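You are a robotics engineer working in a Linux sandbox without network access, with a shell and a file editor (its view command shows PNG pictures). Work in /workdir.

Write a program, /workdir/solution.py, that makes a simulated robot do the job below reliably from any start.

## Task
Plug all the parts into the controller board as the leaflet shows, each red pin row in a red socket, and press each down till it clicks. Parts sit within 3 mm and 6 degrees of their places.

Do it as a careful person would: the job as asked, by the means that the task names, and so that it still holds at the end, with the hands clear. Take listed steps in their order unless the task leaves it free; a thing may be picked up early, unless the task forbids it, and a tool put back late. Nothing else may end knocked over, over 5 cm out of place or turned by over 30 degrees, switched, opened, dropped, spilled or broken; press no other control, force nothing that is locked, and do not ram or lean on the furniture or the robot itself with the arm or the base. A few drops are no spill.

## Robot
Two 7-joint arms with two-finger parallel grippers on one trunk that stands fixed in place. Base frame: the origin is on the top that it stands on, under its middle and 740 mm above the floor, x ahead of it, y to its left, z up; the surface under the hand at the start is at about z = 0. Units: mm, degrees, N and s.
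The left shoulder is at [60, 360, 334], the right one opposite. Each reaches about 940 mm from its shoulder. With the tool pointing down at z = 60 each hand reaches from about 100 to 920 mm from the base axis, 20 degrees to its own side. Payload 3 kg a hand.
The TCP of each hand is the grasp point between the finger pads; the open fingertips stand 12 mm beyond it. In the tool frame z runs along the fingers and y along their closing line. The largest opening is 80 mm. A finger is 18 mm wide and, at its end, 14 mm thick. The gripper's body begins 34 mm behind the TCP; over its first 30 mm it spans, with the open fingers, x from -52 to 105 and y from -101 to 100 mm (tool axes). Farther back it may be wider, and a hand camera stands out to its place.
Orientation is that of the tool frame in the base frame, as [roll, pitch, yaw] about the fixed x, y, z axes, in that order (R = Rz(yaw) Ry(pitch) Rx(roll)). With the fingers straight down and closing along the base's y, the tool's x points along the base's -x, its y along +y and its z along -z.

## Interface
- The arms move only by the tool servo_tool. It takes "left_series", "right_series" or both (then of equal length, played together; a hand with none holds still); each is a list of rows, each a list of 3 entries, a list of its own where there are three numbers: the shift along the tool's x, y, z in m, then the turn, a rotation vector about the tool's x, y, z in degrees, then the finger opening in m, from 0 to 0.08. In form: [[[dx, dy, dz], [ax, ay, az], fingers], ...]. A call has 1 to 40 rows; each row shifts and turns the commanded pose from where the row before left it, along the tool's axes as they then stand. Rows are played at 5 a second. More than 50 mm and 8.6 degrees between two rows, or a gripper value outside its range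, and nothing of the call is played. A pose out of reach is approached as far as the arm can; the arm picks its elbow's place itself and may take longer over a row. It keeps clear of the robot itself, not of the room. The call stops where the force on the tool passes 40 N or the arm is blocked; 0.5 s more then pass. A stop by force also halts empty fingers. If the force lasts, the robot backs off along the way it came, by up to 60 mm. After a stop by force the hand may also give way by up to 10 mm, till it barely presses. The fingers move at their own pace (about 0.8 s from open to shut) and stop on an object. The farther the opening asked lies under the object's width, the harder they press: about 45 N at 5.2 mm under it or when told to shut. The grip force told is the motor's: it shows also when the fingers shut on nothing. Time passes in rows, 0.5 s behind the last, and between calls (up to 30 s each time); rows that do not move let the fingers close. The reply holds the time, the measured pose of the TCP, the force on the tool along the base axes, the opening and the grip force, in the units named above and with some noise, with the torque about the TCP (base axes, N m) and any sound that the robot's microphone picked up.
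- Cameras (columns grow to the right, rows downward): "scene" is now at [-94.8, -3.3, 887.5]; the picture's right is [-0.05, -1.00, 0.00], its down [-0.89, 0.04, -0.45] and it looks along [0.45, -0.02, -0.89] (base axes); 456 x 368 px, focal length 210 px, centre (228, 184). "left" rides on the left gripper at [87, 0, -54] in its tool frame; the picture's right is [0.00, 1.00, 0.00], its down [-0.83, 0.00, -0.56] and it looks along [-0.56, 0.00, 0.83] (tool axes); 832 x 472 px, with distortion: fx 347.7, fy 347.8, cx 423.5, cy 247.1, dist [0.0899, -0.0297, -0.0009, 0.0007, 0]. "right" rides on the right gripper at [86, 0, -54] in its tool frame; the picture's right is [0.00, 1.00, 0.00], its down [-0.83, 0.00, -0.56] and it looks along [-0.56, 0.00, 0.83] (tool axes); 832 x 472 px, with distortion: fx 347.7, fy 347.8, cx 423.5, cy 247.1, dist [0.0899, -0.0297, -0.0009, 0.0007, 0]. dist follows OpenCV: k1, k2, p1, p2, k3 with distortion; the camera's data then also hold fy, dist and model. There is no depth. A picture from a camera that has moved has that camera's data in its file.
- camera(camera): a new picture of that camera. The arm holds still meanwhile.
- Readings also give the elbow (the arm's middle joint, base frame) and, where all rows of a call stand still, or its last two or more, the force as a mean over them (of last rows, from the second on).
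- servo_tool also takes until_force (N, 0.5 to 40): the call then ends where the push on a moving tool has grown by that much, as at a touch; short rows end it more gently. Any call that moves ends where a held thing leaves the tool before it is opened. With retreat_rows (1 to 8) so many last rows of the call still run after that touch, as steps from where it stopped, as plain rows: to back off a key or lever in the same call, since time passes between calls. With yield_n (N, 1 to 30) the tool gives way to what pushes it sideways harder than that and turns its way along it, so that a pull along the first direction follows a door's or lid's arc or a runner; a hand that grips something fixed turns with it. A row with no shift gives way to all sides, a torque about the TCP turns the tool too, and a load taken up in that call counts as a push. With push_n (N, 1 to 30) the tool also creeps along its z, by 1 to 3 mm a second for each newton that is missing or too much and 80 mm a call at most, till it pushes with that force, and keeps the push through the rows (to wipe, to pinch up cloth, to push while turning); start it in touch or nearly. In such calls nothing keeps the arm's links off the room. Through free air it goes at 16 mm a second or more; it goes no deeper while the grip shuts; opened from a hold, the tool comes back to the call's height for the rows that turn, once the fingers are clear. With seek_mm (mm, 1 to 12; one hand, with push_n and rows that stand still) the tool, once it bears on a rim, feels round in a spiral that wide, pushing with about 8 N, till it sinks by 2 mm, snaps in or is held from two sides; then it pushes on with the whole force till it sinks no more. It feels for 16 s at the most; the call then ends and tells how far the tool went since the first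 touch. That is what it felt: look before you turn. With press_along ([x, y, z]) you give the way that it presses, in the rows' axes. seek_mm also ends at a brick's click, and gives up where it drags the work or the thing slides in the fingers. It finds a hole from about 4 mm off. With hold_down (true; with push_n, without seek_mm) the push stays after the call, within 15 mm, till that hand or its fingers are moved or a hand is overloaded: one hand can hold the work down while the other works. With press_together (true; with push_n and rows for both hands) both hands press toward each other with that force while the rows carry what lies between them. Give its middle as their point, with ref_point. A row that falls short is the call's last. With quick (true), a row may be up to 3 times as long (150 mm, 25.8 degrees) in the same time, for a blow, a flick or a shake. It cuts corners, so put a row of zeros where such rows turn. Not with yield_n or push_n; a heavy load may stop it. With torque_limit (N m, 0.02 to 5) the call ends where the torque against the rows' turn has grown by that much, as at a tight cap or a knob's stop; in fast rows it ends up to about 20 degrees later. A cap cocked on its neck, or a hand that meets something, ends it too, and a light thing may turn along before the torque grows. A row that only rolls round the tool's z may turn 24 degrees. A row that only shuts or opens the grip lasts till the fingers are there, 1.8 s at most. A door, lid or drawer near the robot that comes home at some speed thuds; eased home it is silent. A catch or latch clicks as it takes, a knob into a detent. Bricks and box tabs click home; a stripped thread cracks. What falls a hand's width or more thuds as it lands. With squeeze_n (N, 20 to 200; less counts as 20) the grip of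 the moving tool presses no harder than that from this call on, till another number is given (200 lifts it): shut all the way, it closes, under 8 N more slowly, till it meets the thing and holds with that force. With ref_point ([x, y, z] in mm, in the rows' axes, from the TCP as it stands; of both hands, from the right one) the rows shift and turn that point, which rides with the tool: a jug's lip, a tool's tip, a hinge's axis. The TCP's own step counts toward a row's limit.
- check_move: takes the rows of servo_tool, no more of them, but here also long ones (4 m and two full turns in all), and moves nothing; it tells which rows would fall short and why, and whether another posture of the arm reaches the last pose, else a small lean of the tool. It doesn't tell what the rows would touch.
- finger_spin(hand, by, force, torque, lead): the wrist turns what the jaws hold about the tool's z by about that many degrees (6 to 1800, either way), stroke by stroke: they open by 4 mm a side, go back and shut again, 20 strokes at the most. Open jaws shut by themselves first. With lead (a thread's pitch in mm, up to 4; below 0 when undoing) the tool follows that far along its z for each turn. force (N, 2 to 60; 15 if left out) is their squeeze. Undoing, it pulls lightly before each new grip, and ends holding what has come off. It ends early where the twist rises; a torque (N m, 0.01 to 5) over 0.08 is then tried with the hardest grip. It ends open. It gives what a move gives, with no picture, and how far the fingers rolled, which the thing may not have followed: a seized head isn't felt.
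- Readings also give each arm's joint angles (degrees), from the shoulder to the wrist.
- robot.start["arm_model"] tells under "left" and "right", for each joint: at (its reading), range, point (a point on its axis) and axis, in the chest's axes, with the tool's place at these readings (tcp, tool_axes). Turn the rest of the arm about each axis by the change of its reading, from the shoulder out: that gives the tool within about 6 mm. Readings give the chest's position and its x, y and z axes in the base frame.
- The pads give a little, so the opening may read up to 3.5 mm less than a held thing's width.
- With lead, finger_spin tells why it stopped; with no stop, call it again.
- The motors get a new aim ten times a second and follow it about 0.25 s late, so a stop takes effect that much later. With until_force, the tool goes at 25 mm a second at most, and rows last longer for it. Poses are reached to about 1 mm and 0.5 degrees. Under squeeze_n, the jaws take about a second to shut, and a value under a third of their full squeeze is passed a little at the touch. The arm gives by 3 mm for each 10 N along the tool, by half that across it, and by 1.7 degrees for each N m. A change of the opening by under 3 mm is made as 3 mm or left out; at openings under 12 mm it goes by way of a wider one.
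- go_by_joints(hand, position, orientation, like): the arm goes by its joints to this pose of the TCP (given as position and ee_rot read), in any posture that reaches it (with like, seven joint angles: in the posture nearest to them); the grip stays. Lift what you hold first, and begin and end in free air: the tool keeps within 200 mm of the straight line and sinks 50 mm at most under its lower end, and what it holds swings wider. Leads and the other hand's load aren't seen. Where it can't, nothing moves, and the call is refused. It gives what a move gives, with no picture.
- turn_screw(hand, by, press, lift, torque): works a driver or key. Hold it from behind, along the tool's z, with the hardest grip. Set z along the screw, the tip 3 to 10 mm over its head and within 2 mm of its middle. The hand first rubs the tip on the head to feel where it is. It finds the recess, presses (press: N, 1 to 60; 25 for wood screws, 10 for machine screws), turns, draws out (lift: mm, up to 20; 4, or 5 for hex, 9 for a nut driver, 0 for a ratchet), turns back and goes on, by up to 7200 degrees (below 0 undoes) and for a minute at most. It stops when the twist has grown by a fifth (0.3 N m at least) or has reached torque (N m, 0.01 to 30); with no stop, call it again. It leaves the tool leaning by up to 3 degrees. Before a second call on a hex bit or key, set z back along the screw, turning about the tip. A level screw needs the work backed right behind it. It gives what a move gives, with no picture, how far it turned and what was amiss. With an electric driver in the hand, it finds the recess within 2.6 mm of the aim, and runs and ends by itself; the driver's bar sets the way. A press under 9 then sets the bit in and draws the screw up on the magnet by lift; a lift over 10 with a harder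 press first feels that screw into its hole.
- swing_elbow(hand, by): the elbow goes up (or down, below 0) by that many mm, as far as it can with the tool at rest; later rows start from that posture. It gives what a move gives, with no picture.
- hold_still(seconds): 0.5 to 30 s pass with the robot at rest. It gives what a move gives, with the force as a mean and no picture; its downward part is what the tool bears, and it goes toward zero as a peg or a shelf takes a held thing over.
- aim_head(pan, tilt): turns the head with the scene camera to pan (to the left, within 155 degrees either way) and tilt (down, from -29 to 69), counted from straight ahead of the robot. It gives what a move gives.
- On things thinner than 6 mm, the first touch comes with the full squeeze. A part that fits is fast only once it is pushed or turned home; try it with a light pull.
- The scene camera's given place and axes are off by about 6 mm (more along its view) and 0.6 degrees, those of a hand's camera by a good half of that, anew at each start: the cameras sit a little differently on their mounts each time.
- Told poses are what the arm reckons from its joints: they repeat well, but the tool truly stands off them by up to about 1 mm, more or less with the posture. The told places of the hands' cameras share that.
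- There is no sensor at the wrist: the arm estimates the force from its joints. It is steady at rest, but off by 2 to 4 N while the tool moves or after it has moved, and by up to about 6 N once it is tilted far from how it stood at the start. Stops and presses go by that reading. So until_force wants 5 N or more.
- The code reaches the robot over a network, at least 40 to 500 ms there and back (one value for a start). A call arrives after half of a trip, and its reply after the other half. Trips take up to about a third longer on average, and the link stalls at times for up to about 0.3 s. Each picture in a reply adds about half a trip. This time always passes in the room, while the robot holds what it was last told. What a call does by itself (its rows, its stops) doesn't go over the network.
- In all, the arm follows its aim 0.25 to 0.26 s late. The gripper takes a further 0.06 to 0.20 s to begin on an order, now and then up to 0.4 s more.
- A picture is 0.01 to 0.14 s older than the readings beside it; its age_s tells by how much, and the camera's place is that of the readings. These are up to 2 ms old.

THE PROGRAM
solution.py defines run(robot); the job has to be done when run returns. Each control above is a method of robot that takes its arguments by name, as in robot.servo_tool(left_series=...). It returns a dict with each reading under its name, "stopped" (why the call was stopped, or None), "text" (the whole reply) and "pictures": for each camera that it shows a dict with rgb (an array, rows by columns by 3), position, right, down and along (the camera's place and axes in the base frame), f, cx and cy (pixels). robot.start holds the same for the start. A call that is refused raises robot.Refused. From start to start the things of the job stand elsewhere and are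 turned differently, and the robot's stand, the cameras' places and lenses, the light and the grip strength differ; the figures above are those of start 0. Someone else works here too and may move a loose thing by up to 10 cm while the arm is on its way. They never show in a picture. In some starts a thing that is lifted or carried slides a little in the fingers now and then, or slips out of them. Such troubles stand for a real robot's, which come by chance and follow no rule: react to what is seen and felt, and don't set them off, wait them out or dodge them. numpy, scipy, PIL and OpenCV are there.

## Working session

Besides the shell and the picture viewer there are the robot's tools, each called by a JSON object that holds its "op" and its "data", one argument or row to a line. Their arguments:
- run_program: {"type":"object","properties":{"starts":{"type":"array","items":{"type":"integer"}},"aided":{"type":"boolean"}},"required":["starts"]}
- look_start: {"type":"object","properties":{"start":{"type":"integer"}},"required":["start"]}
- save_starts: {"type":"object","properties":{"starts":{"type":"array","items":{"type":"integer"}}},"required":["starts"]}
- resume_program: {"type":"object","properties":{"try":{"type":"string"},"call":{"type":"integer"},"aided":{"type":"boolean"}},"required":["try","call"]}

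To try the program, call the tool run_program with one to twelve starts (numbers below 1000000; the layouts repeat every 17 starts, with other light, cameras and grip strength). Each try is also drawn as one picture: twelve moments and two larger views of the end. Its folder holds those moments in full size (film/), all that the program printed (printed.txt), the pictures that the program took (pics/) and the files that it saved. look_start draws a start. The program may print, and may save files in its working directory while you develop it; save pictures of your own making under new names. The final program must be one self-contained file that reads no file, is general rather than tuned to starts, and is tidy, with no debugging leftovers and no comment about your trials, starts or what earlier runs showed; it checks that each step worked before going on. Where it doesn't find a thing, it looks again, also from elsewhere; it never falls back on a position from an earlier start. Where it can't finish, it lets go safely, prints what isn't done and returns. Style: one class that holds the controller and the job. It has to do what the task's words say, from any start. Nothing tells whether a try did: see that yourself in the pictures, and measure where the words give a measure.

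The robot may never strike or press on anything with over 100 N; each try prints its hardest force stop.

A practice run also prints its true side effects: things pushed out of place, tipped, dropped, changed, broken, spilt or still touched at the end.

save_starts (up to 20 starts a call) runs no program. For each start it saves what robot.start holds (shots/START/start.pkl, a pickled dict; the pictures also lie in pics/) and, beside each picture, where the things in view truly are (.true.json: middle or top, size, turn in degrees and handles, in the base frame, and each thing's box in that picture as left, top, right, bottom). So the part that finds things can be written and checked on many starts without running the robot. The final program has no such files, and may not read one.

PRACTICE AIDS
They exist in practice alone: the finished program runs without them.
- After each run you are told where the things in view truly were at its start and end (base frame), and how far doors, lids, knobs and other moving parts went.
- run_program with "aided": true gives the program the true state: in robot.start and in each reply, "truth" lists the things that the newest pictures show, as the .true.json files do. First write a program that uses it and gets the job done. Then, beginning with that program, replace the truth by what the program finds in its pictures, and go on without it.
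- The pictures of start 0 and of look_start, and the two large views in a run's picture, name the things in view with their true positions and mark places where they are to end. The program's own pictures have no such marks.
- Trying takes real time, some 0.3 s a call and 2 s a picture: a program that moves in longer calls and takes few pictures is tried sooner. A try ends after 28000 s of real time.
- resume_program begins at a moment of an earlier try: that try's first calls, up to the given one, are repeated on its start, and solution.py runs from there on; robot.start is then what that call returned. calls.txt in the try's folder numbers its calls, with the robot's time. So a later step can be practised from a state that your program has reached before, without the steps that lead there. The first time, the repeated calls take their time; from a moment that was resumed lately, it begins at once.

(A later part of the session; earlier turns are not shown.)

View /workdir/runs/025_start97/film.png

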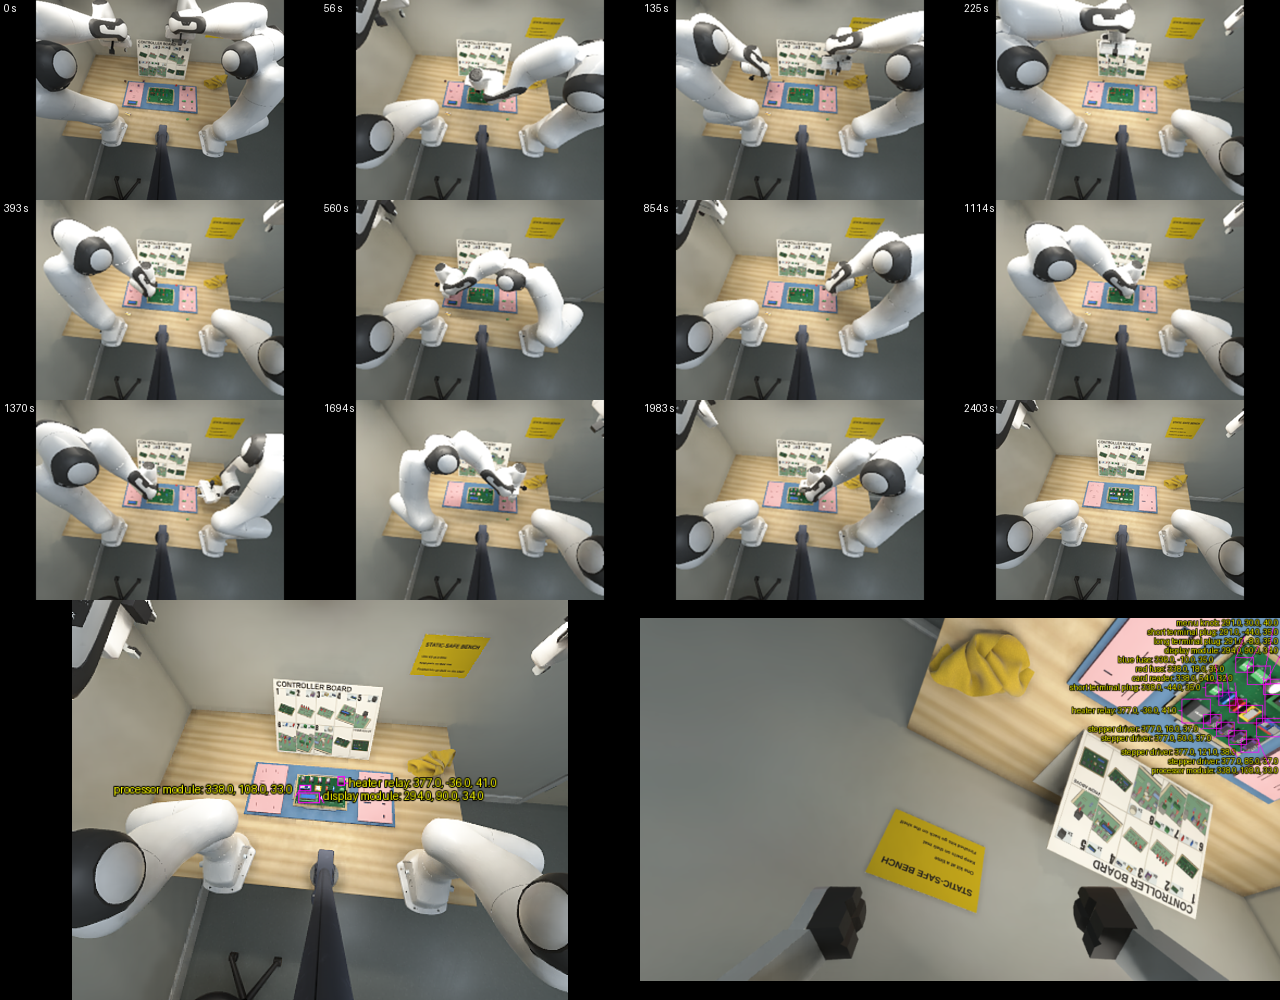

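```bash
cd /workdir && grep -n -i 'click' solution.py | head -40; sed -n '/    def work/,$p' solution.py | tail -90
```

```text
5:its socket by sight and pressed down until it clicks. Lengths are in mm and angles in degrees.
1121:        self.clicks = 0
1140:        self.clicks += bool(re.search(r"heard:.*(snap|click)", reply["text"]))
2044:        """Push straight down, step by step up to a force, and ease off as soon as something clicks."""
2045:        clicks, pauses = self.clicks, 0
2046:        while self.clicks == clicks and pauses < 2 and self.tool(hand)[2, 3] > goal[2, 3] - 5:
2052:        eased[:2, 3] = eased[:2, 3] if self.clicks > clicks else goal[:2, 3]
2062:        part, clicks, entry = self.held[hand], self.clicks, step[0].entry
2069:        if self.clicks == clicks and (too_low or height() > entry + leeway):
2071:        if self.clicks == clicks:
2073:        if self.clicks == clicks and height() > entry - 2:
2075:        if self.clicks == clicks and height() < entry - 1.5:
2077:        part.fast = self.clicks > clicks
2125:        clicks = self.clicks
2127:        if self.clicks == clicks and self.tool(hand)[2, 3] < tools[k, 2, 3] + 8:
2129:        part.fast |= self.clicks > clicks
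2145:        raise Setback("it does not click home")
```

{"op": "run_program", "data": {
  "starts": [102,103,104,105,106,107,108,109,110]
}}

```text
start 102: the program ran to its end; ended at 2387 s after 1209 calls; force stops 0; side effects: none; picture: runs/026_start102/film.png
truly, at the start (base frame, mm): stepper driver middle [492.0, 164.0, 7.0], turned 45.0 degrees; card reader middle [468.0, -239.0, 11.0], turned 115.0 degrees; display module middle [247.0, 262.0, 22.0], turned -90.0 degrees; heater relay middle [478.0, -93.0, 13.0], turned -171.0 degrees; controller leaflet middle [612.0, 46.0, 133.0], turned -89.0 degrees; yellow duster middle [513.0, -432.0, 23.0], its own corners [[556.0, -410.0, 1.0], [474.0, -333.0, 1.0], [529.0, -382.0, 31.0], [515.0, -518.0, 1.0]], 21% lying open; controller board middle [333.0, 40.0, 27.0], turned -90.0 degrees
truly, at the end (base frame, mm): stepper driver middle [377.0, 14.0, 35.0], turned -90.0 degrees; stepper driver middle [377.0, 84.0, 37.0], turned -90.0 degrees; stepper driver middle [377.0, 49.0, 37.0], turned -90.0 degrees; stepper driver middle [377.0, 119.0, 38.0], turned -90.0 degrees; processor module middle [338.0, 107.0, 33.0], turned -90.0 degrees; card reader middle [338.0, 53.0, 32.0], turned -90.0 degrees; display module middle [294.0, 89.0, 35.0], turned -90.0 degrees; heater relay middle [377.0, -37.0, 41.0], turned 89.0 degrees; red fuse middle [338.0, 17.0, 35.0], turned -90.0 degrees; blue fuse middle [338.0, -11.0, 35.0], turned -90.0 degrees; long terminal plug middle [291.0, -8.0, 35.0], turned 89.0 degrees; short terminal plug middle [338.0, -45.0, 35.0], turned 91.0 degrees; short terminal plug middle [291.0, -45.0, 35.0], turned 88.0 degrees; menu knob middle [291.0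, 29.0, 40.0], turned -91.0 degrees
All parts are plugged in.

start 103: the program ran to its end; ended at 1777 s after 904 calls; force stops 0; side effects: none; picture: runs/026_start103/film.png
truly, at the start (base frame, mm): stepper driver middle [474.0, 310.0, 7.0], turned -151.0 degrees; stepper driver middle [411.0, 240.0, 24.0], turned -90.0 degrees; stepper driver middle [414.0, 181.0, 17.0], turned -20.0 degrees; display module middle [247.0, 262.0, 22.0], turned -90.0 degrees; red fuse middle [484.0, -90.0, 2.0], turned 44.0 degrees; blue fuse middle [412.0, -98.0, 12.0], turned 78.0 degrees; controller leaflet middle [614.0, 41.0, 133.0], turned -91.0 degrees; controller board middle [333.0, 40.0, 27.0], turned -90.0 degrees; controller kit board middle [333.0, 40.0, 10.0], turned -90.0 degrees
truly, at the end (base frame, mm): stepper driver middle [377.0, 84.0, 37.0], turned -90.0 degrees; stepper driver middle [376.0, 14.0, 37.0], turned -91.0 degrees; stepper driver middle [377.0, 49.0, 37.0], turned -90.0 degrees; stepper driver middle [377.0, 119.0, 37.0], turned -90.0 degrees; processor module middle [338.0, 107.0, 34.0], turned -89.0 degrees; card reader middle [338.0, 53.0, 32.0], turned -90.0 degrees; display module middle [294.0, 89.0, 34.0], turned -90.0 degrees; heater relay middle [377.0, -37.0, 42.0], turned -90.0 degrees; red fuse middle [338.0, 17.0, 35.0], turned -90.0 degrees; blue fuse middle [338.0, -11.0, 35.0], turned -90.0 degrees; long terminal plug middle [291.0, -9.0, 35.0], turned -90.0 degrees; short terminal plug middle [291.0, -45.0, 35.0], turned 90.0 degrees; short terminal plug middle [338.0, -44.0, 35.0], turned 90.0 degrees; menu knob middle [291.0, 29.0, 40.0], turned -91.0 degrees
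All parts are plugged in.

start 104: the program ran to its end; ended at 1592 s after 867 calls; force stops 0; side effects: none; picture: runs/026_start104/film.png
truly, at the start (base frame, mm): stepper driver middle [411.0, 140.0, 24.0], turned -90.0 degrees; card reader middle [473.0, -327.0, 11.0], turned -82.0 degrees; heater relay middle [470.0, -203.0, 19.0], turned 0.0 degrees; controller leaflet middle [619.0, -48.0, 133.0], turned -90.0 degrees; controller board middle [333.0, -60.0, 27.0], turned -90.0 degrees; controller kit board middle [333.0, -60.0, 10.0], turned -90.0 degrees
truly, at the end (base frame, mm): stepper driver middle [378.0, -85.0, 38.0], turned -90.0 degrees; stepper driver middle [378.0, 20.0, 37.0], turned -90.0 degrees; stepper driver middle [378.0, -50.0, 37.0], turned -90.0 degrees; stepper driver middle [378.0, -15.0, 37.0], turned -90.0 degrees; processor module middle [339.0, 9.0, 33.0], turned -91.0 degrees; card reader middle [339.0, -45.0, 32.0], turned -90.0 degrees; display module middle [295.0, -9.0, 35.0], turned -91.0 degrees; heater relay middle [378.0, -136.0, 41.0], turned 90.0 degrees; red fuse middle [339.0, -82.0, 35.0], turned -90.0 degrees; blue fuse middle [339.0, -109.0, 35.0], turned 90.0 degrees; long terminal plug middle [292.0, -107.0, 35.0], turned -90.0 degrees; short terminal plug middle [338.0, -143.0, 36.0], turned 90.0 degrees; short terminal plug middle [291.0, -143.0, 35.0], turned 89.0 degrees; menu knob middle [292.0, -69.0, 40.0], turned -92.0 degrees
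All parts are plugged in.

start 105: the program ran to its end; ended at 1502 s after 916 calls; force stops 1, the hardest at 40 N; side effects: none; picture: runs/026_start105/film.png
truly, at the start (base frame, mm): display module middle [247.0, 162.0, 22.0], turned -90.0 degrees; heater relay middle [443.0, -197.0, 23.0], turned -41.0 degrees; controller leaflet middle [617.0, -64.0, 133.0], turned -93.0 degrees; yellow duster middle [513.0, -532.0, 23.0], its own corners [[556.0, -510.0, 1.0], [473.0, -433.0, 1.0], [529.0, -482.0, 31.0], [515.0, -618.0, 1.0]], 21% lying open; controller board middle [333.0, -60.0, 27.0], turned -90.0 degrees; controller kit board middle [333.0, -60.0, 10.0], turned -90.0 degrees
truly, at the end (base frame, mm): stepper driver middle [377.0, -15.0, 38.0], turned -90.0 degrees; stepper driver middle [377.0, 20.0, 37.0], turned -90.0 degrees; stepper driver middle [377.0, -50.0, 37.0], turned -90.0 degrees; stepper driver middle [377.0, -85.0, 38.0], turned -90.0 degrees; processor module middle [338.0, 8.0, 33.0], turned -90.0 degrees; card reader middle [338.0, -46.0, 32.0], turned -90.0 degrees; display module middle [295.0, -10.0, 36.0], turned -90.0 degrees; heater relay middle [377.0, -136.0, 41.0], turned 89.0 degrees; red fuse middle [338.0, -82.0, 35.0], turned -89.0 degrees; blue fuse middle [338.0, -110.0, 35.0], turned -90.0 degrees; long terminal plug middle [291.0, -108.0, 35.0], turned -90.0 degrees; short terminal plug middle [338.0, -145.0, 35.0], turned 91.0 degrees; short terminal plug middle [291.0, -144.0, 35.0], turned 90.0 degrees; menu knob middle [291.0, -70.0, 40.0], turned -90.0 degrees
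All parts are plugged in.

start 106: the program ran to its end; ended at 1402 s after 799 calls; force stops 1, the hardest at 40 N; side effects: none; picture: runs/026_start106/film.png
truly, at the start (base frame, mm): stepper driver middle [460.0, 462.0, 9.0], turned 89.0 degrees; stepper driver middle [449.0, 295.0, 17.0], turned 89.0 degrees; stepper driver middle [467.0, 403.0, 11.0], turned 0.0 degrees; stepper driver middle [512.0, 153.0, 7.0], turned 13.0 degrees; display module middle [247.0, 362.0, 22.0], turned -90.0 degrees; heater relay middle [415.0, -50.0, 28.0], turned -90.0 degrees; controller leaflet middle [622.0, 160.0, 133.0], turned -89.0 degrees; controller board middle [333.0, 140.0, 27.0], turned -90.0 degrees; controller kit board middle [333.0, 140.0, 10.0], turned -90.0 degrees; yellow duster middle [513.0, -332.0, 23.0], its own corners [[556.0, -310.0, 1.0], [473.0, -233.0, 1.0], [529.0, -282.0, 31.0], [515.0, -418.0, 1.0]], 21% lying open
truly, at the end (base frame, mm): stepper driver middle [378.0, 151.0, 38.0], turned -90.0 degrees; stepper driver middle [378.0, 186.0, 37.0], turned -90.0 degrees; stepper driver middle [378.0, 116.0, 37.0], turned -90.0 degrees; processor module middle [339.0, 209.0, 33.0], turned -90.0 degrees; card reader middle [339.0, 155.0, 32.0], turned -90.0 degrees; display module middle [295.0, 191.0, 35.0], turned -90.0 degrees; heater relay middle [378.0, 65.0, 41.0], turned -90.0 degrees; red fuse middle [339.0, 119.0, 35.0], turned -90.0 degrees; blue fuse middle [339.0, 91.0, 35.0], turned -90.0 degrees; long terminal plug middle [292.0, 93.0, 35.0], turned -89.0 degrees; short terminal plug middle [339.0, 57.0, 35.0], turned 92.0 degrees; short terminal plug middle [292.0, 57.0, 35.0], turned 91.0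 degrees; menu knob middle [292.0, 131.0, 40.0], turned -91.0 degrees
All parts are plugged in.

start 107: the program ran to its end; ended at 2002 s after 891 calls; force stops 1, the hardest at 40 N; side effects: none; picture: runs/026_start107/film.png
truly, at the start (base frame, mm): stepper driver middle [471.0, 39.0, 7.0], turned 3.0 degrees; stepper driver middle [438.0, 378.0, 7.0], turned 30.0 degrees; display module middle [247.0, 262.0, 22.0], turned -90.0 degrees; heater relay middle [487.0, -92.0, 13.0], turned -30.0 degrees; controller leaflet middle [614.0, 36.0, 133.0], turned -89.0 degrees; controller board middle [333.0, 40.0, 27.0], turned -90.0 degrees; controller kit board middle [333.0, 40.0, 10.0], turned -90.0 degrees
truly, at the end (base frame, mm): stepper driver middle [377.0, 120.0, 37.0], turned -90.0 degrees; stepper driver middle [377.0, 15.0, 37.0], turned -90.0 degrees; stepper driver middle [376.0, 85.0, 37.0], turned -90.0 degrees; stepper driver middle [377.0, 50.0, 37.0], turned -91.0 degrees; processor module middle [338.0, 108.0, 34.0], turned -90.0 degrees; card reader middle [338.0, 54.0, 32.0], turned -90.0 degrees; display module middle [294.0, 90.0, 35.0], turned -91.0 degrees; heater relay middle [377.0, -36.0, 42.0], turned -90.0 degrees; red fuse middle [338.0, 18.0, 35.0], turned -91.0 degrees; blue fuse middle [338.0, -10.0, 35.0], turned -91.0 degrees; long terminal plug middle [291.0, -8.0, 35.0], turned -90.0 degrees; short terminal plug middle [337.0, -44.0, 35.0], turned -91.0 degrees; short terminal plug middle [290.0, -43.0, 35.0], turned 90.0 degrees; menu knob middle [291.0, 30.0, 40.0], turned -90.0 degrees
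All parts are plugged in.

start 108: the program ran to its end; ended at 1758 s after 968 calls; force stops 0; side effects: none; picture: runs/026_start108/film.png
truly, at the start (base frame, mm): stepper driver middle [468.0, 124.0, 7.0], turned -12.0 degrees; processor module middle [253.0, 218.0, 20.0], turned -90.0 degrees; display module middle [197.0, 212.0, 22.0], turned -90.0 degrees; heater relay middle [365.0, -200.0, 28.0], turned -90.0 degrees; controller leaflet middle [581.0, -2.0, 133.0], turned -90.0 degrees; controller board middle [283.0, -10.0, 27.0], turned -90.0 degrees; controller kit board middle [283.0, -10.0, 10.0], turned -90.0 degrees
truly, at the end (base frame, mm): stepper driver middle [327.0, 0.0, 36.0], turned -90.0 degrees; stepper driver middle [327.0, 35.0, 36.0], turned -90.0 degrees; stepper driver middle [327.0, 70.0, 38.0], turned -91.0 degrees; stepper driver middle [326.0, -35.0, 35.0], turned -90.0 degrees; processor module middle [288.0, 58.0, 34.0], turned -90.0 degrees; card reader middle [288.0, 4.0, 32.0], turned -90.0 degrees; display module middle [244.0, 40.0, 34.0], turned -90.0 degrees; heater relay middle [327.0, -86.0, 41.0], turned -90.0 degrees; red fuse middle [287.0, -32.0, 36.0], turned -91.0 degrees; blue fuse middle [288.0, -60.0, 35.0], turned 89.0 degrees; long terminal plug middle [240.0, -58.0, 35.0], turned -91.0 degrees; short terminal plug middle [240.0, -94.0, 35.0], turned 91.0 degrees; short terminal plug middle [287.0, -94.0, 35.0], turned 90.0 degrees; menu knob middle [240.0, -20.0, 40.0], turned -90.0 degrees
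All parts are plugged in.

start 109: the program ran to its end; ended at 2180 s after 1094 calls; force stops 0; side effects: none; picture: runs/026_start109/film.png
truly, at the start (base frame, mm): stepper driver middle [411.0, 240.0, 24.0], turned -90.0 degrees; stepper driver middle [472.0, 200.0, 10.0], turned -179.0 degrees; processor module middle [303.0, 268.0, 20.0], turned -90.0 degrees; display module middle [247.0, 262.0, 22.0], turned -90.0 degrees; heater relay middle [415.0, -150.0, 28.0], turned -90.0 degrees; red fuse middle [490.0, 69.0, 2.0], turned -141.0 degrees; blue fuse middle [482.0, -99.0, 2.0], turned -124.0 degrees; controller leaflet middle [624.0, 34.0, 133.0], turned -88.0 degrees; controller board middle [333.0, 40.0, 27.0], turned -90.0 degrees; controller kit board middle [333.0, 40.0, 10.0], turned -90.0 degrees; yellow duster middle [513.0, -432.0, 23.0], its own corners [[556.0, -410.0, 1.0], [473.0, -333.0, 1.0], [529.0, -382.0, 31.0], [515.0, -518.0, 1.0]], 21% lying open
truly, at the end (base frame, mm): stepper driver middle [377.0, 49.0, 37.0], turned -90.0 degrees; stepper driver middle [378.0, 119.0, 37.0], turned -90.0 degrees; stepper driver middle [378.0, 84.0, 36.0], turned -90.0 degrees; stepper driver middle [378.0, 14.0, 37.0], turned -90.0 degrees; processor module middle [339.0, 107.0, 33.0], turned -89.0 degrees; card reader middle [338.0, 53.0, 32.0], turned -91.0 degrees; display module middle [295.0, 89.0, 34.0], turned -90.0 degrees; heater relay middle [377.0, -37.0, 41.0], turned 89.0 degrees; red fuse middle [339.0, 17.0, 35.0], turned 91.0 degrees; blue fuse middle [339.0, -11.0, 35.0], turned -91.0 degrees; long terminal plug middle [292.0, -9.0, 35.0], turned -90.0 degrees; short terminal plug middle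 [292.0, -45.0, 36.0], turned -90.0 degrees; short terminal plug middle [339.0, -45.0, 35.0], turned 90.0 degrees; menu knob middle [292.0, 29.0, 40.0], turned -90.0 degrees
All parts are plugged in.

start 110: the program ran to its end; ended at 1720 s after 924 calls; force stops 0; side effects: none; picture: runs/026_start110/film.png
truly, at the start (base frame, mm): stepper driver middle [452.0, 6.0, 17.0], turned 43.0 degrees; display module middle [207.0, 160.0, 16.0], turned 123.0 degrees; controller leaflet middle [614.0, 3.0, 133.0], turned -91.0 degrees; controller board middle [333.0, -10.0, 27.0], turned -90.0 degrees; yellow duster middle [513.0, -482.0, 23.0], its own corners [[556.0, -460.0, 1.0], [473.0, -383.0, 1.0], [529.0, -432.0, 31.0], [515.0, -568.0, 1.0]], 21% lying open
truly, at the end (base frame, mm): stepper driver middle [377.0, -36.0, 38.0], turned -90.0 degrees; stepper driver middle [377.0, 69.0, 37.0], turned -90.0 degrees; stepper driver middle [377.0, 34.0, 37.0], turned -90.0 degrees; stepper driver middle [377.0, -1.0, 37.0], turned -90.0 degrees; processor module middle [338.0, 58.0, 33.0], turned -90.0 degrees; card reader middle [338.0, 3.0, 32.0], turned -90.0 degrees; display module middle [294.0, 39.0, 35.0], turned -90.0 degrees; heater relay middle [376.0, -87.0, 42.0], turned -90.0 degrees; red fuse middle [338.0, -33.0, 35.0], turned -90.0 degrees; blue fuse middle [338.0, -61.0, 35.0], turned 91.0 degrees; long terminal plug middle [291.0, -59.0, 35.0], turned -91.0 degrees; short terminal plug middle [291.0, -95.0, 35.0], turned -89.0 degrees; short terminal plug middle [338.0, -95.0, 35.0], turned 90.0 degrees; menu knob middle [291.0, -21.0, 40.0], turned -90.0 degrees
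All parts are plugged in.
```

```bash
cd /workdir
cmp solution.py runs/026_start106/solution.py && echo same; ls runs/026_start106/film; ls runs/026_start106/pics | tail -8; for s in 025_start101 026_start10{2..9} 026_start110; do echo $s; cut -d' ' -f4- runs/$s/calls.txt | sort | uniq -c | sort -rn | tr '\n' ';' | cut -c1-400; echo; done; sed -n 2040,2234p solution.py
```

```text
same
00_0s.png
01_40s.png
02_114s.png
03_161s.png
04_240s.png
05_333s.png
06_465s.png
07_639s.png
08_877s.png
09_1025s.png
10_1199s.png
11_1402s.png
837_right.json
837_right.png
842_left.json
842_left.png
845_left.json
845_left.png
849_left.json
849_left.png
025_start101
    572 servo_tool;    178 go_by_joints;    162 camera;

026_start102
    731 servo_tool;    257 go_by_joints;    221 camera;

026_start103
    560 servo_tool;    183 go_by_joints;    161 camera;

026_start104
    545 servo_tool;    163 go_by_joints;    158 camera;

026_start105
    592 servo_tool;    165 camera;    159 go_by_joints;

026_start106
    506 servo_tool;    149 go_by_joints;    142 camera;

026_start107
    566 servo_tool;    169 go_by_joints;    156 camera;

026_start108
    597 servo_tool;    196 go_by_joints;    173 camera;

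026_start109
    641 servo_tool;    239 go_by_joints;    214 camera;

026_start110
    597 servo_tool;    170 go_by_joints;    156 camera;

        (x, y, z), turned = (inverse(seat) @ T)[:3, 3], apart(seat, T)[1]
        return max(z, turned / 3) if np.hypot(x, y) < 2.2 and z < step[0].entry + 1.5 and turned < 13 else np.inf

    def press(self, hand, force, goal):
        """Push straight down, step by step up to a force, and ease off as soon as something clicks."""
        clicks, pauses = self.clicks, 0
        while self.clicks == clicks and pauses < 2 and self.tool(hand)[2, 3] > goal[2, 3] - 5:
            missing = force - np.linalg.norm(self.force(hand))
            pauses += missing < 3
            if not self.glide(hand, shift(z=-np.clip(0.25 * missing, 0.1, 3)) @ self.aim[hand], rest=1):
                break
        eased = self.tool(hand)
        eased[:2, 3] = eased[:2, 3] if self.clicks > clicks else goal[:2, 3]
        self.glide(hand, eased)

    def seek(self, hand, mm):
        """Feel round for the holes under a light push."""
        self.glide(hand, rest=8, push_n=16, seek_mm=mm, press_along=(-self.tool(hand)[2, :3]).tolist())
        self.aim[hand] = shift(z=-0.3 * self.force(hand)[2]) @ self.tool(hand)

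    def push_in(self, hand, step, twin, goal, leeway):
        """Set a held part on its socket and press it in; tells whether its pins are in the holes."""
        part, clicks, entry = self.held[hand], self.clicks, step[0].entry
        if not self.glide(hand, shift(z=40) @ goal, shift(z=entry + 5) @ goal, pace=5, until_force=9):
            return False
        goal = self.line_up(hand, self.look(hand), step, twin)
        height = lambda: self.tool(hand)[2, 3] - goal[2, 3]
        self.glide(hand, shift(z=entry + 2) @ goal, shift(z=-1) @ goal, pace=1.5, until_force=6)
        too_low = step[0].pins and height() < entry - 2.5 - leeway
        if self.clicks == clicks and (too_low or height() > entry + leeway):
            return False
        if self.clicks == clicks:
            self.press(hand, 15, goal)
        if self.clicks == clicks and height() > entry - 2:
            self.seek(hand, 1 + leeway / 2)
        if self.clicks == clicks and height() < entry - 1.5:
            self.press(hand, 35, goal)
        part.fast = self.clicks > clicks
        if not part.fast:
            with suppress(Setback):
                view = self.look(hand)
                self.examine(hand, [view])
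                self.line_up(hand, view, step, twin)
        return part.fast or self.height_in(step, self.tool(hand) @ part.grip) < entry - 2

    def plug_in(self, hand, step):
        """Press a held part into its socket and let go; tells whether the grip allowed that."""
        part = self.held[hand]
        for attempt in range(3):
            q, cost, strain = self.seat_stances(hand, step, some_of(part.hold, None), part)
            twin = cost.argmin()
            if strain[twin, 0] > 8.5 or np.isinf(cost[twin, 0]):
                return False
            need(self.travel(hand, q[twin, 0]), "the arm finds no way to its socket")
            view = self.look(hand)
            self.examine(hand, [view] + (self.side_view(hand) if attempt else []))
            goal = self.line_up(hand, view, step, twin)
            strain = self.seat_cost(part, self.seats(step)[twin, None])(some_of(part.hold, None))[0]
            if strain > 11 or apart(self.tool(hand), goal)[1] > 25:
                return False
            if self.push_in(hand, step, twin, goal, 1 + attempt):
                self.let_go(hand)
                part.step, part.pose = step, self.seats(step)[twin]
                self.secure(part, [self.look(hand)])
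                return True
            self.lift(hand)
        raise Setback("its pins do not find the holes")

    def stands(self, part, views):
        """How high over its seat the pictures show a part; infinite if it is not in there, the right way round."""
        part.lead = min(part.lead, 30)
        for board_has_slid in (False, True):
            if board_has_slid:
                self.move_board(self.track_board(views[0], part.pose[:3, 3], 3))
            found = self.measure(part, views, part.pose, SNUG, (3, 8), 1.25 if part.fast else 1.04)
            if credible(found) and np.isfinite(self.height_in(part.step, found.pose)):
                return self.height_in(part.step, found.pose)
        return np.inf

    def press_home(self, part):
        """Press on a part's top with shut fingers."""
        top = part.pose @ shift(z=corners(part.kind.hull)[..., 2].max())
        tools = top @ pose(turn("z", np.arange(0, 360, 30)) @ DOWN, TIP * UP)
        tight = crowding(box_gaps(placed(tools, hand_boxes(0)), self.obstacles(top[:3, 3], part)).min(1) - 3)
        tight += np.abs(tools[:, :3, 1] @ top[:3, int(part.kind.shape.size[0] > part.kind.shape.size[1])])
        clicks = self.clicks
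        hand, k = self.touch(tools, tight, 0)
        if self.clicks == clicks and self.tool(hand)[2, 3] < tools[k, 2, 3] + 8:
            self.press(hand, 35, tools[k])
        part.fast |= self.clicks > clicks
        self.glide(hand, shift(z=40) @ tools[k])
        self.fingers(hand, 40)

    def secure(self, part, views):
        """Make sure that a part is pressed home and sits right; otherwise it counts as loose again."""
        for attempt in range(4):
            height = self.stands(part, views)
            if part.fast and height < (1.6 if attempt < 2 else 2.1):
                return
            if attempt == 3 or (np.isinf(height) and attempt and not part.fast):
                break
            if np.isfinite(height) and (attempt or not part.fast):
                self.press_home(part)
            views = self.close_views(part.pose[:3, 3])
        part.step, part.fast, part.pressed = None, False, True
        raise Setback("it does not click home")

    # ----- the job -----

    def clear_away(self, parts):
        """Move the first of some loose parts that can be had to a free spot; tells whether one was moved."""
        for part in parts:
            hand = self.inspect(part) and self.pick_up(part, None)
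            if hand:
                self.put_down(hand)
                return True
        return False

    def neighbours(self, T, reach):
        """The loose parts near a pose, the nearest first."""
        return sorted([part for part in self.loose() if apart(part.pose, T)[0] < reach],
                      key=lambda part: apart(part.pose, T)[0])

    def fit(self, step):
        """One attempt at a step of the leaflet."""
        self.clear_away([part for part in self.neighbours(self.seats(step)[0], 60)
                         if part.kind is not step[0] and self.over_board(part.pose)])
        part = self.locate(step[0])
        for place in self.open_steps():
            if place[0] is part.kind and not part.pressed and np.isfinite(self.height_in(place, part.pose)):
                part.step, part.pose = place, alike(part.kind, self.seats(place)[0], part.pose)
                return self.secure(part, self.close_views(part.pose[:3, 3]))
        hand = self.pick_up(part, step)
        if hand is None and not self.clear_away(self.neighbours(part.pose, 70)[1:]):
            self.nudge(part)
        need(hand, "the fingers have no room round it")
        need(part.hold.rough < 1.5, "it has to be laid down where the fingers have more room")
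        self.examine(hand, [self.look(hand)], fresh=True)
        for passes in range(7):
            hand = self.hand_over(hand, step) if passes else hand
            if self.plug_in(hand, step):
                return
        raise Setback("no grip on it suits its socket")

    def review(self):
        """Look the full board over once more, from two sides."""
        views = [view for x in (-55, 55) for view in self.close_views(carry(self.board, (x, 0, SEAT)))]
        for part in self.plugged():
            spot = part.pose[:3, 3]
            self.secure(part, sorted(views, key=lambda view: angle(view.pose[:3, 2], spot - view.pose[:3, 3]))[:3])

    def open_steps(self):
        return [step for step in STEPS if all(part.step != step for part in self.parts)]

    def assemble(self):
        """Work through the leaflet, trying each step again after a setback."""
        for jitter in (0, 25, 25):
            views = self.get_bearings(jitter)
            if views:
                break
        else:
            return "the board is nowhere to be seen"
        self.take_stock(views, first=True)
        setbacks = dict.fromkeys([*STEPS, None], 0)
        while True:
            step = next(iter(self.open_steps()), None)
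            try:
                self.empty_hands()
                if setbacks[step] % 4 == 3:
                    self.start_afresh()
                if step is None:
                    return self.review()
                self.fit(step)
            except self.troubles as setback:
                setbacks[step] += 1
                if setbacks[step] == 12:
                    return str(setback)

    def finish(self, trouble):
        """Let go of everything, draw the arms back and tell what is not done."""
        with suppress(*self.troubles):
            self.empty_hands()
        for hand in HANDS * 2:
            self.travel(hand, self.rest_posture(hand), other_stays=True)
        for hand in HANDS:
            self.fingers(hand, 80)
        if trouble:
            print("Not plugged in:", ", ".join(step[0].name for step in self.open_steps()), "-", trouble)
        else:
            print("All parts are plugged in.")


def run(robot):
    assembler = Assembler(robot)
    assembler.finish(assembler.assemble())
```

View /workdir/runs/026_start106/film.png

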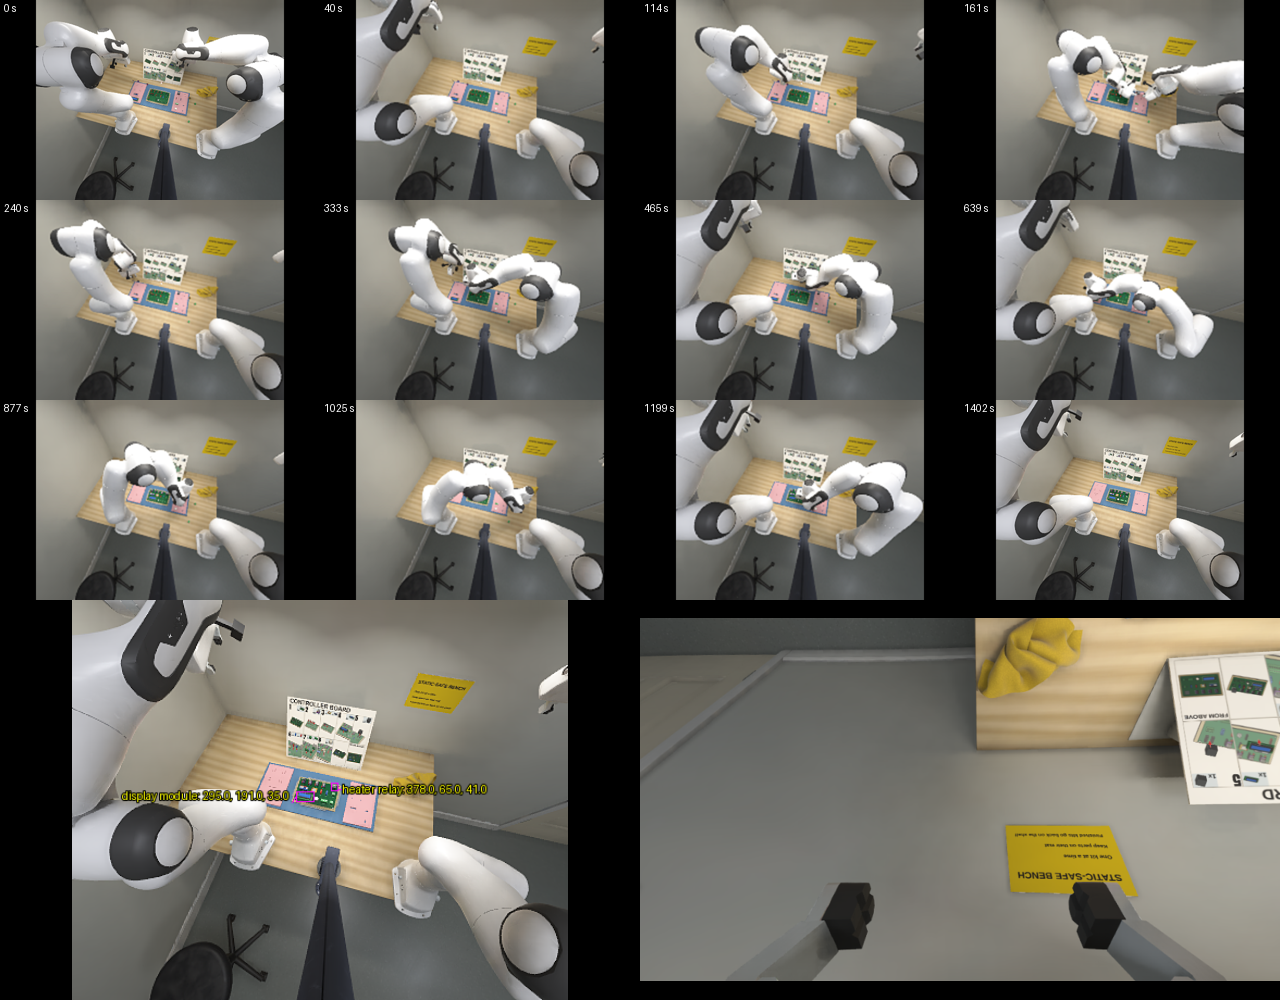

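```bash
cd /workdir && ls runs/026_start106/pics | wc -l; ls runs/026_start106/pics | sort -n | grep png | tail -6; ls runs/026_start106/pics | sort -n | grep png | head -3; cat runs/026_start106/pics/849_left.json | head -c 900; python3 - <<'E'
from PIL import Image
import glob,os
fs=sorted(glob.glob('runs/026_start106/pics/*.png'),key=lambda f:int(os.path.basename(f).split('_')[0]))[-4:]
im=Image.new('RGB',(1664,944))
for i,f in enumerate(fs): im.paste(Image.open(f),((i%2)*832,(i//2)*472))
im.save('/tmp/a.png')
E
```

```text
290
817_right.png
834_right.png
837_right.png
842_left.png
845_left.png
849_left.png
000_left.png
000_right.png
000_scene.png
{"position": [333.3, -3.5, 176.5], "right": [-0.6988, 0.6075, 0.3776], "down": [0.7153, 0.5926, 0.3704], "along": [0.0011, 0.5289, -0.8486], "f": 347.7, "cx": 423.5, "cy": 247.1, "fy": 347.8, "dist": [0.0899, -0.0297, -0.0009, 0.0007, 0], "model": "radial", "age_s": 0.022}
```

View /tmp/a.png

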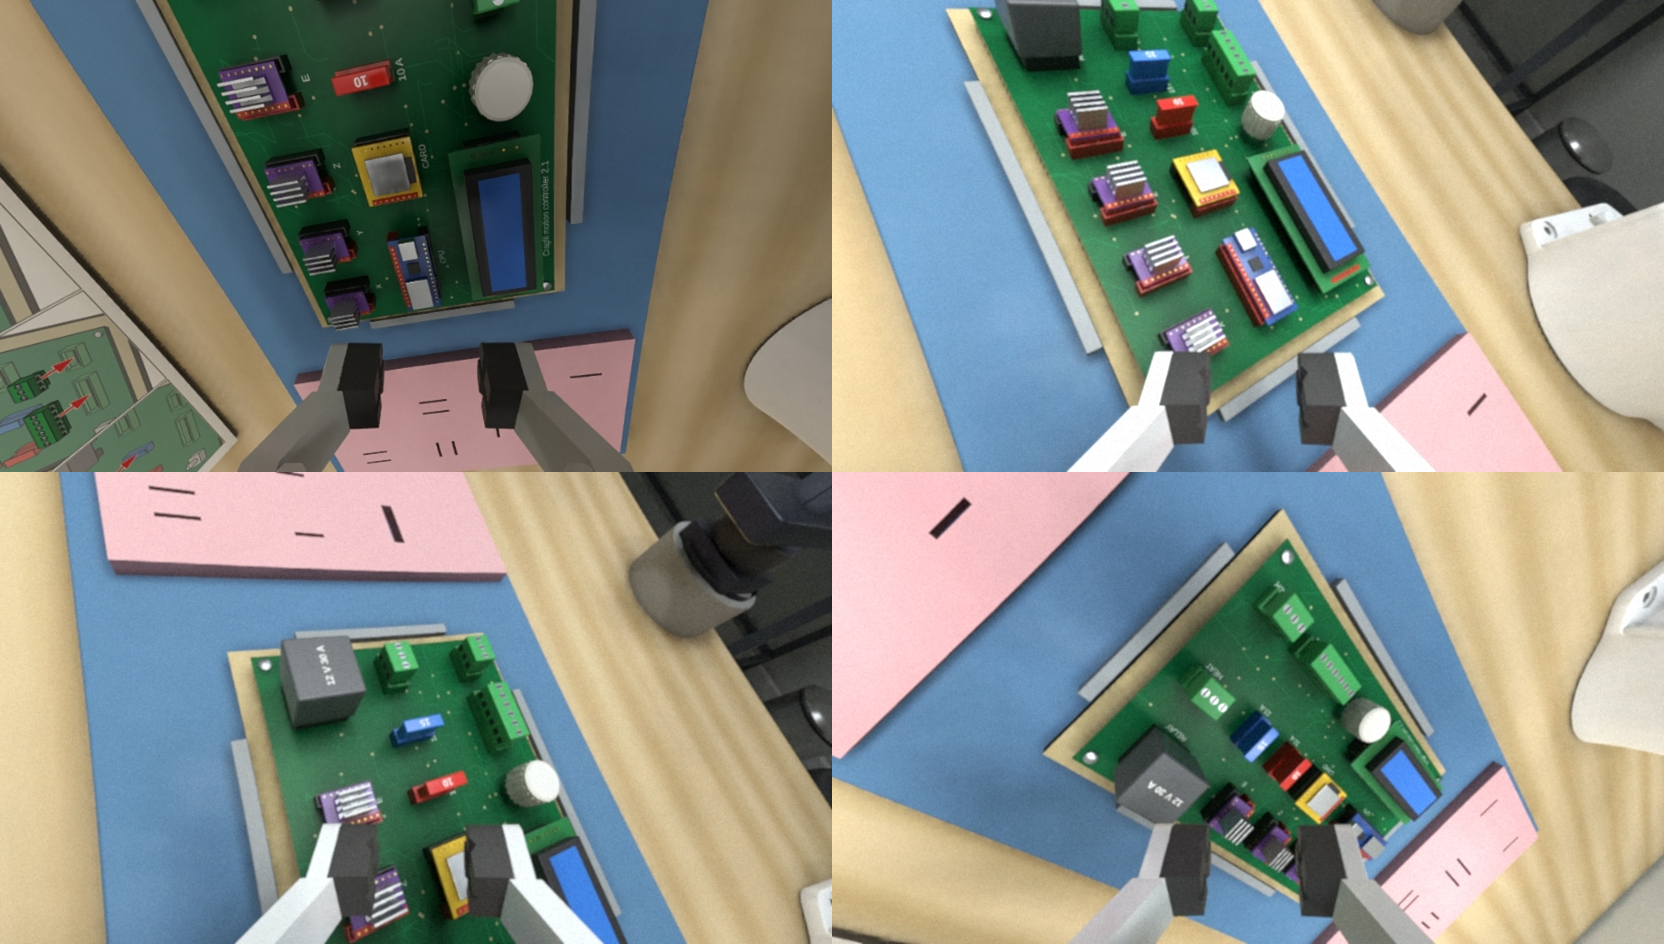

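```bash
cd /workdir && grep -n 'def locate' -A28 solution.py; grep -n 'def take_stock' -A22 solution.py; grep -n 'Setback(\|need(' solution.py | cut -c1-170; python3 - <<'E'
from PIL import Image
import glob,os
im=Image.new('RGB',(1664,944))
for r,run in enumerate(['026_start102','026_start103']):
    fs=sorted(glob.glob(f'runs/{run}/pics/*.png'),key=lambda f:int(os.path.basename(f).split('_')[0]))[-3:-1]
    for i,f in enumerate(fs): im.paste(Image.open(f),(i*832,r*472))
im.save('/tmp/a.png')
E
```

```text
1658:    def locate(self, kind):
1659-        """A loose part of a kind, measured just now; one that lies on the board comes first."""
1660-        self.empty = []
1661-        for attempt in range(4):
1662-            if not any(part.kind is kind for part in self.loose()) or (kind in self.missing() and not attempt):
1663-                self.start_afresh()
1664-            parts = sorted([part for part in self.loose() if part.kind is kind],
1665-                           key=lambda part: part.tries - 5 * self.over_board(part.pose))
1666-            if parts and self.inspect(parts[0]):
1667-                return parts[0]
1668-        raise Setback("it is nowhere to be seen")
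1669-
1670-    def measure(self, part, views, T, doubt, slip=None, better=1.04, guesses=()):
1671-        """Fit a part that should be at T. It may also have slipped, if that explains the pictures so much better."""
1672-        kind = part.kind
1673-        patches = cuts(views, corners(placed(T, kind.hull)), 14, self.around(part))
1674-        need(patches, "it is out of sight")
1675-        found = refine(kind, patches, T, doubt, part.lead)
1676-        if slip:
1677-            starts = climb(kind.shape, patches, np.array([T] * 4), *slip[:2], (1, 0.7, 0.5, 0.3), *slip[2:])
1678-            guesses = np.array(sorted(guesses, key=lambda guess: -edge_match(kind.shape, patches, guess)[0]))
1679-            starts = [*distinct(kind, np.array([T, *starts]), 1.5, 5, 3), *distinct(kind, guesses, 2, 5, 2)]
1680-            slipped = max((refine(kind, patches, start, slip, part.lead, T) for start in starts),
1681-                          key=lambda one: one.edges)
1682-            found = right_way_up(kind, patches, slipped if slipped.edges > better * found.edges + 0.2 else found)
1683-        found.pose, found.patches = alike(kind, found.pose, T), patches
1684-        return found
1685-
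1686-    def board_patches(self, view, spot, *without):
1604:    def take_stock(self, views, first=False):
1605-        """Add the missing parts that the pictures show, the surest first."""
1606-        tried = {}
1607-        if first:
1608-            self.note_clutter(*self.top_view(views))
1609-        for step in [step for step in self.open_steps() if step[0] in self.missing() and not first]:
1610-            patches = self.patches_at(views, middle_of(step[0], self.seats(step)[0]), step[0])
1611-            found = patches and self.in_socket(step, patches)
1612-            if found and found.share > 0.52 and found.mean > -0.3:
1613-                self.note_part(step[0], found.pose)
1614-        for least, spill in ((22, 0.35), (14, 0.7), (9, 1.5)):
1615-            if not self.missing():
1616-                return
1617-            points, colours = self.top_view(views)
1618-            for kind, peak in self.likely_spots(points, colours, tried):
1619-                patches = self.patches_at(views, points[peak], kind)
1620-                tried[kind, peak] = patches and search(kind, patches, points[peak], self.ground())
1621-            offers = [(kind, found) for (kind, _), found in tried.items() if found]
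1622-            for kind, found in sorted(offers, key=lambda offer: -offer[1].edges - offer[1].score / 60):
1623-                if found.edges > least and found.spill < min(spill, found.mean + 0.4):
1624-                    self.note_part(kind, found.pose)
1625-
1626-    def forget(self, part, spot):
27:class Setback(Exception):
36:def need(condition, trouble):
38:        raise Setback(trouble)
1149:        need("left the tool" not in (reply["stopped"] or ""), "it slips out of the fingers")
1668:        raise Setback("it is nowhere to be seen")
1674:        need(patches, "it is out of sight")
1689:        need(patches, "the board is out of sight")
1716:        raise Setback("the board is not where it was")
1785:            raise Setback("the fingers do not get hold of it")
1817:            raise Setback("it sticks fast")
1820:        need(self.width(hand) > 2, "it slips out of the fingers")
1831:        need(self.travel(hand, q), "the arm finds no way to it")
1834:        need(credible(found) and off < 5 and turned < 10, "it has been moved")
1865:        need(np.isfinite(cost) and self.travel(hand, q), "the arm finds no way to touch it")
1873:        need(len(ways), "the fingers have no room round it")
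1914:        need(self.width(hand) > 2, "it slips out of the fingers")
1929:        need(credible(found), "it cannot be made out in the fingers")
1968:        need(offers, "the other hand cannot take it over")
1976:        need(self.travel(giver, give) and self.travel(taker, take, other_stays=True), "the hands do not meet")
2093:            need(self.travel(hand, q[twin, 0]), "the arm finds no way to its socket")
2106:        raise Setback("its pins do not find the holes")
2145:        raise Setback("it does not click home")
2175:        need(hand, "the fingers have no room round it")
2176:        need(part.hold.rough < 1.5, "it has to be laid down where the fingers have more room")
2182:        raise Setback("no grip on it suits its socket")
```

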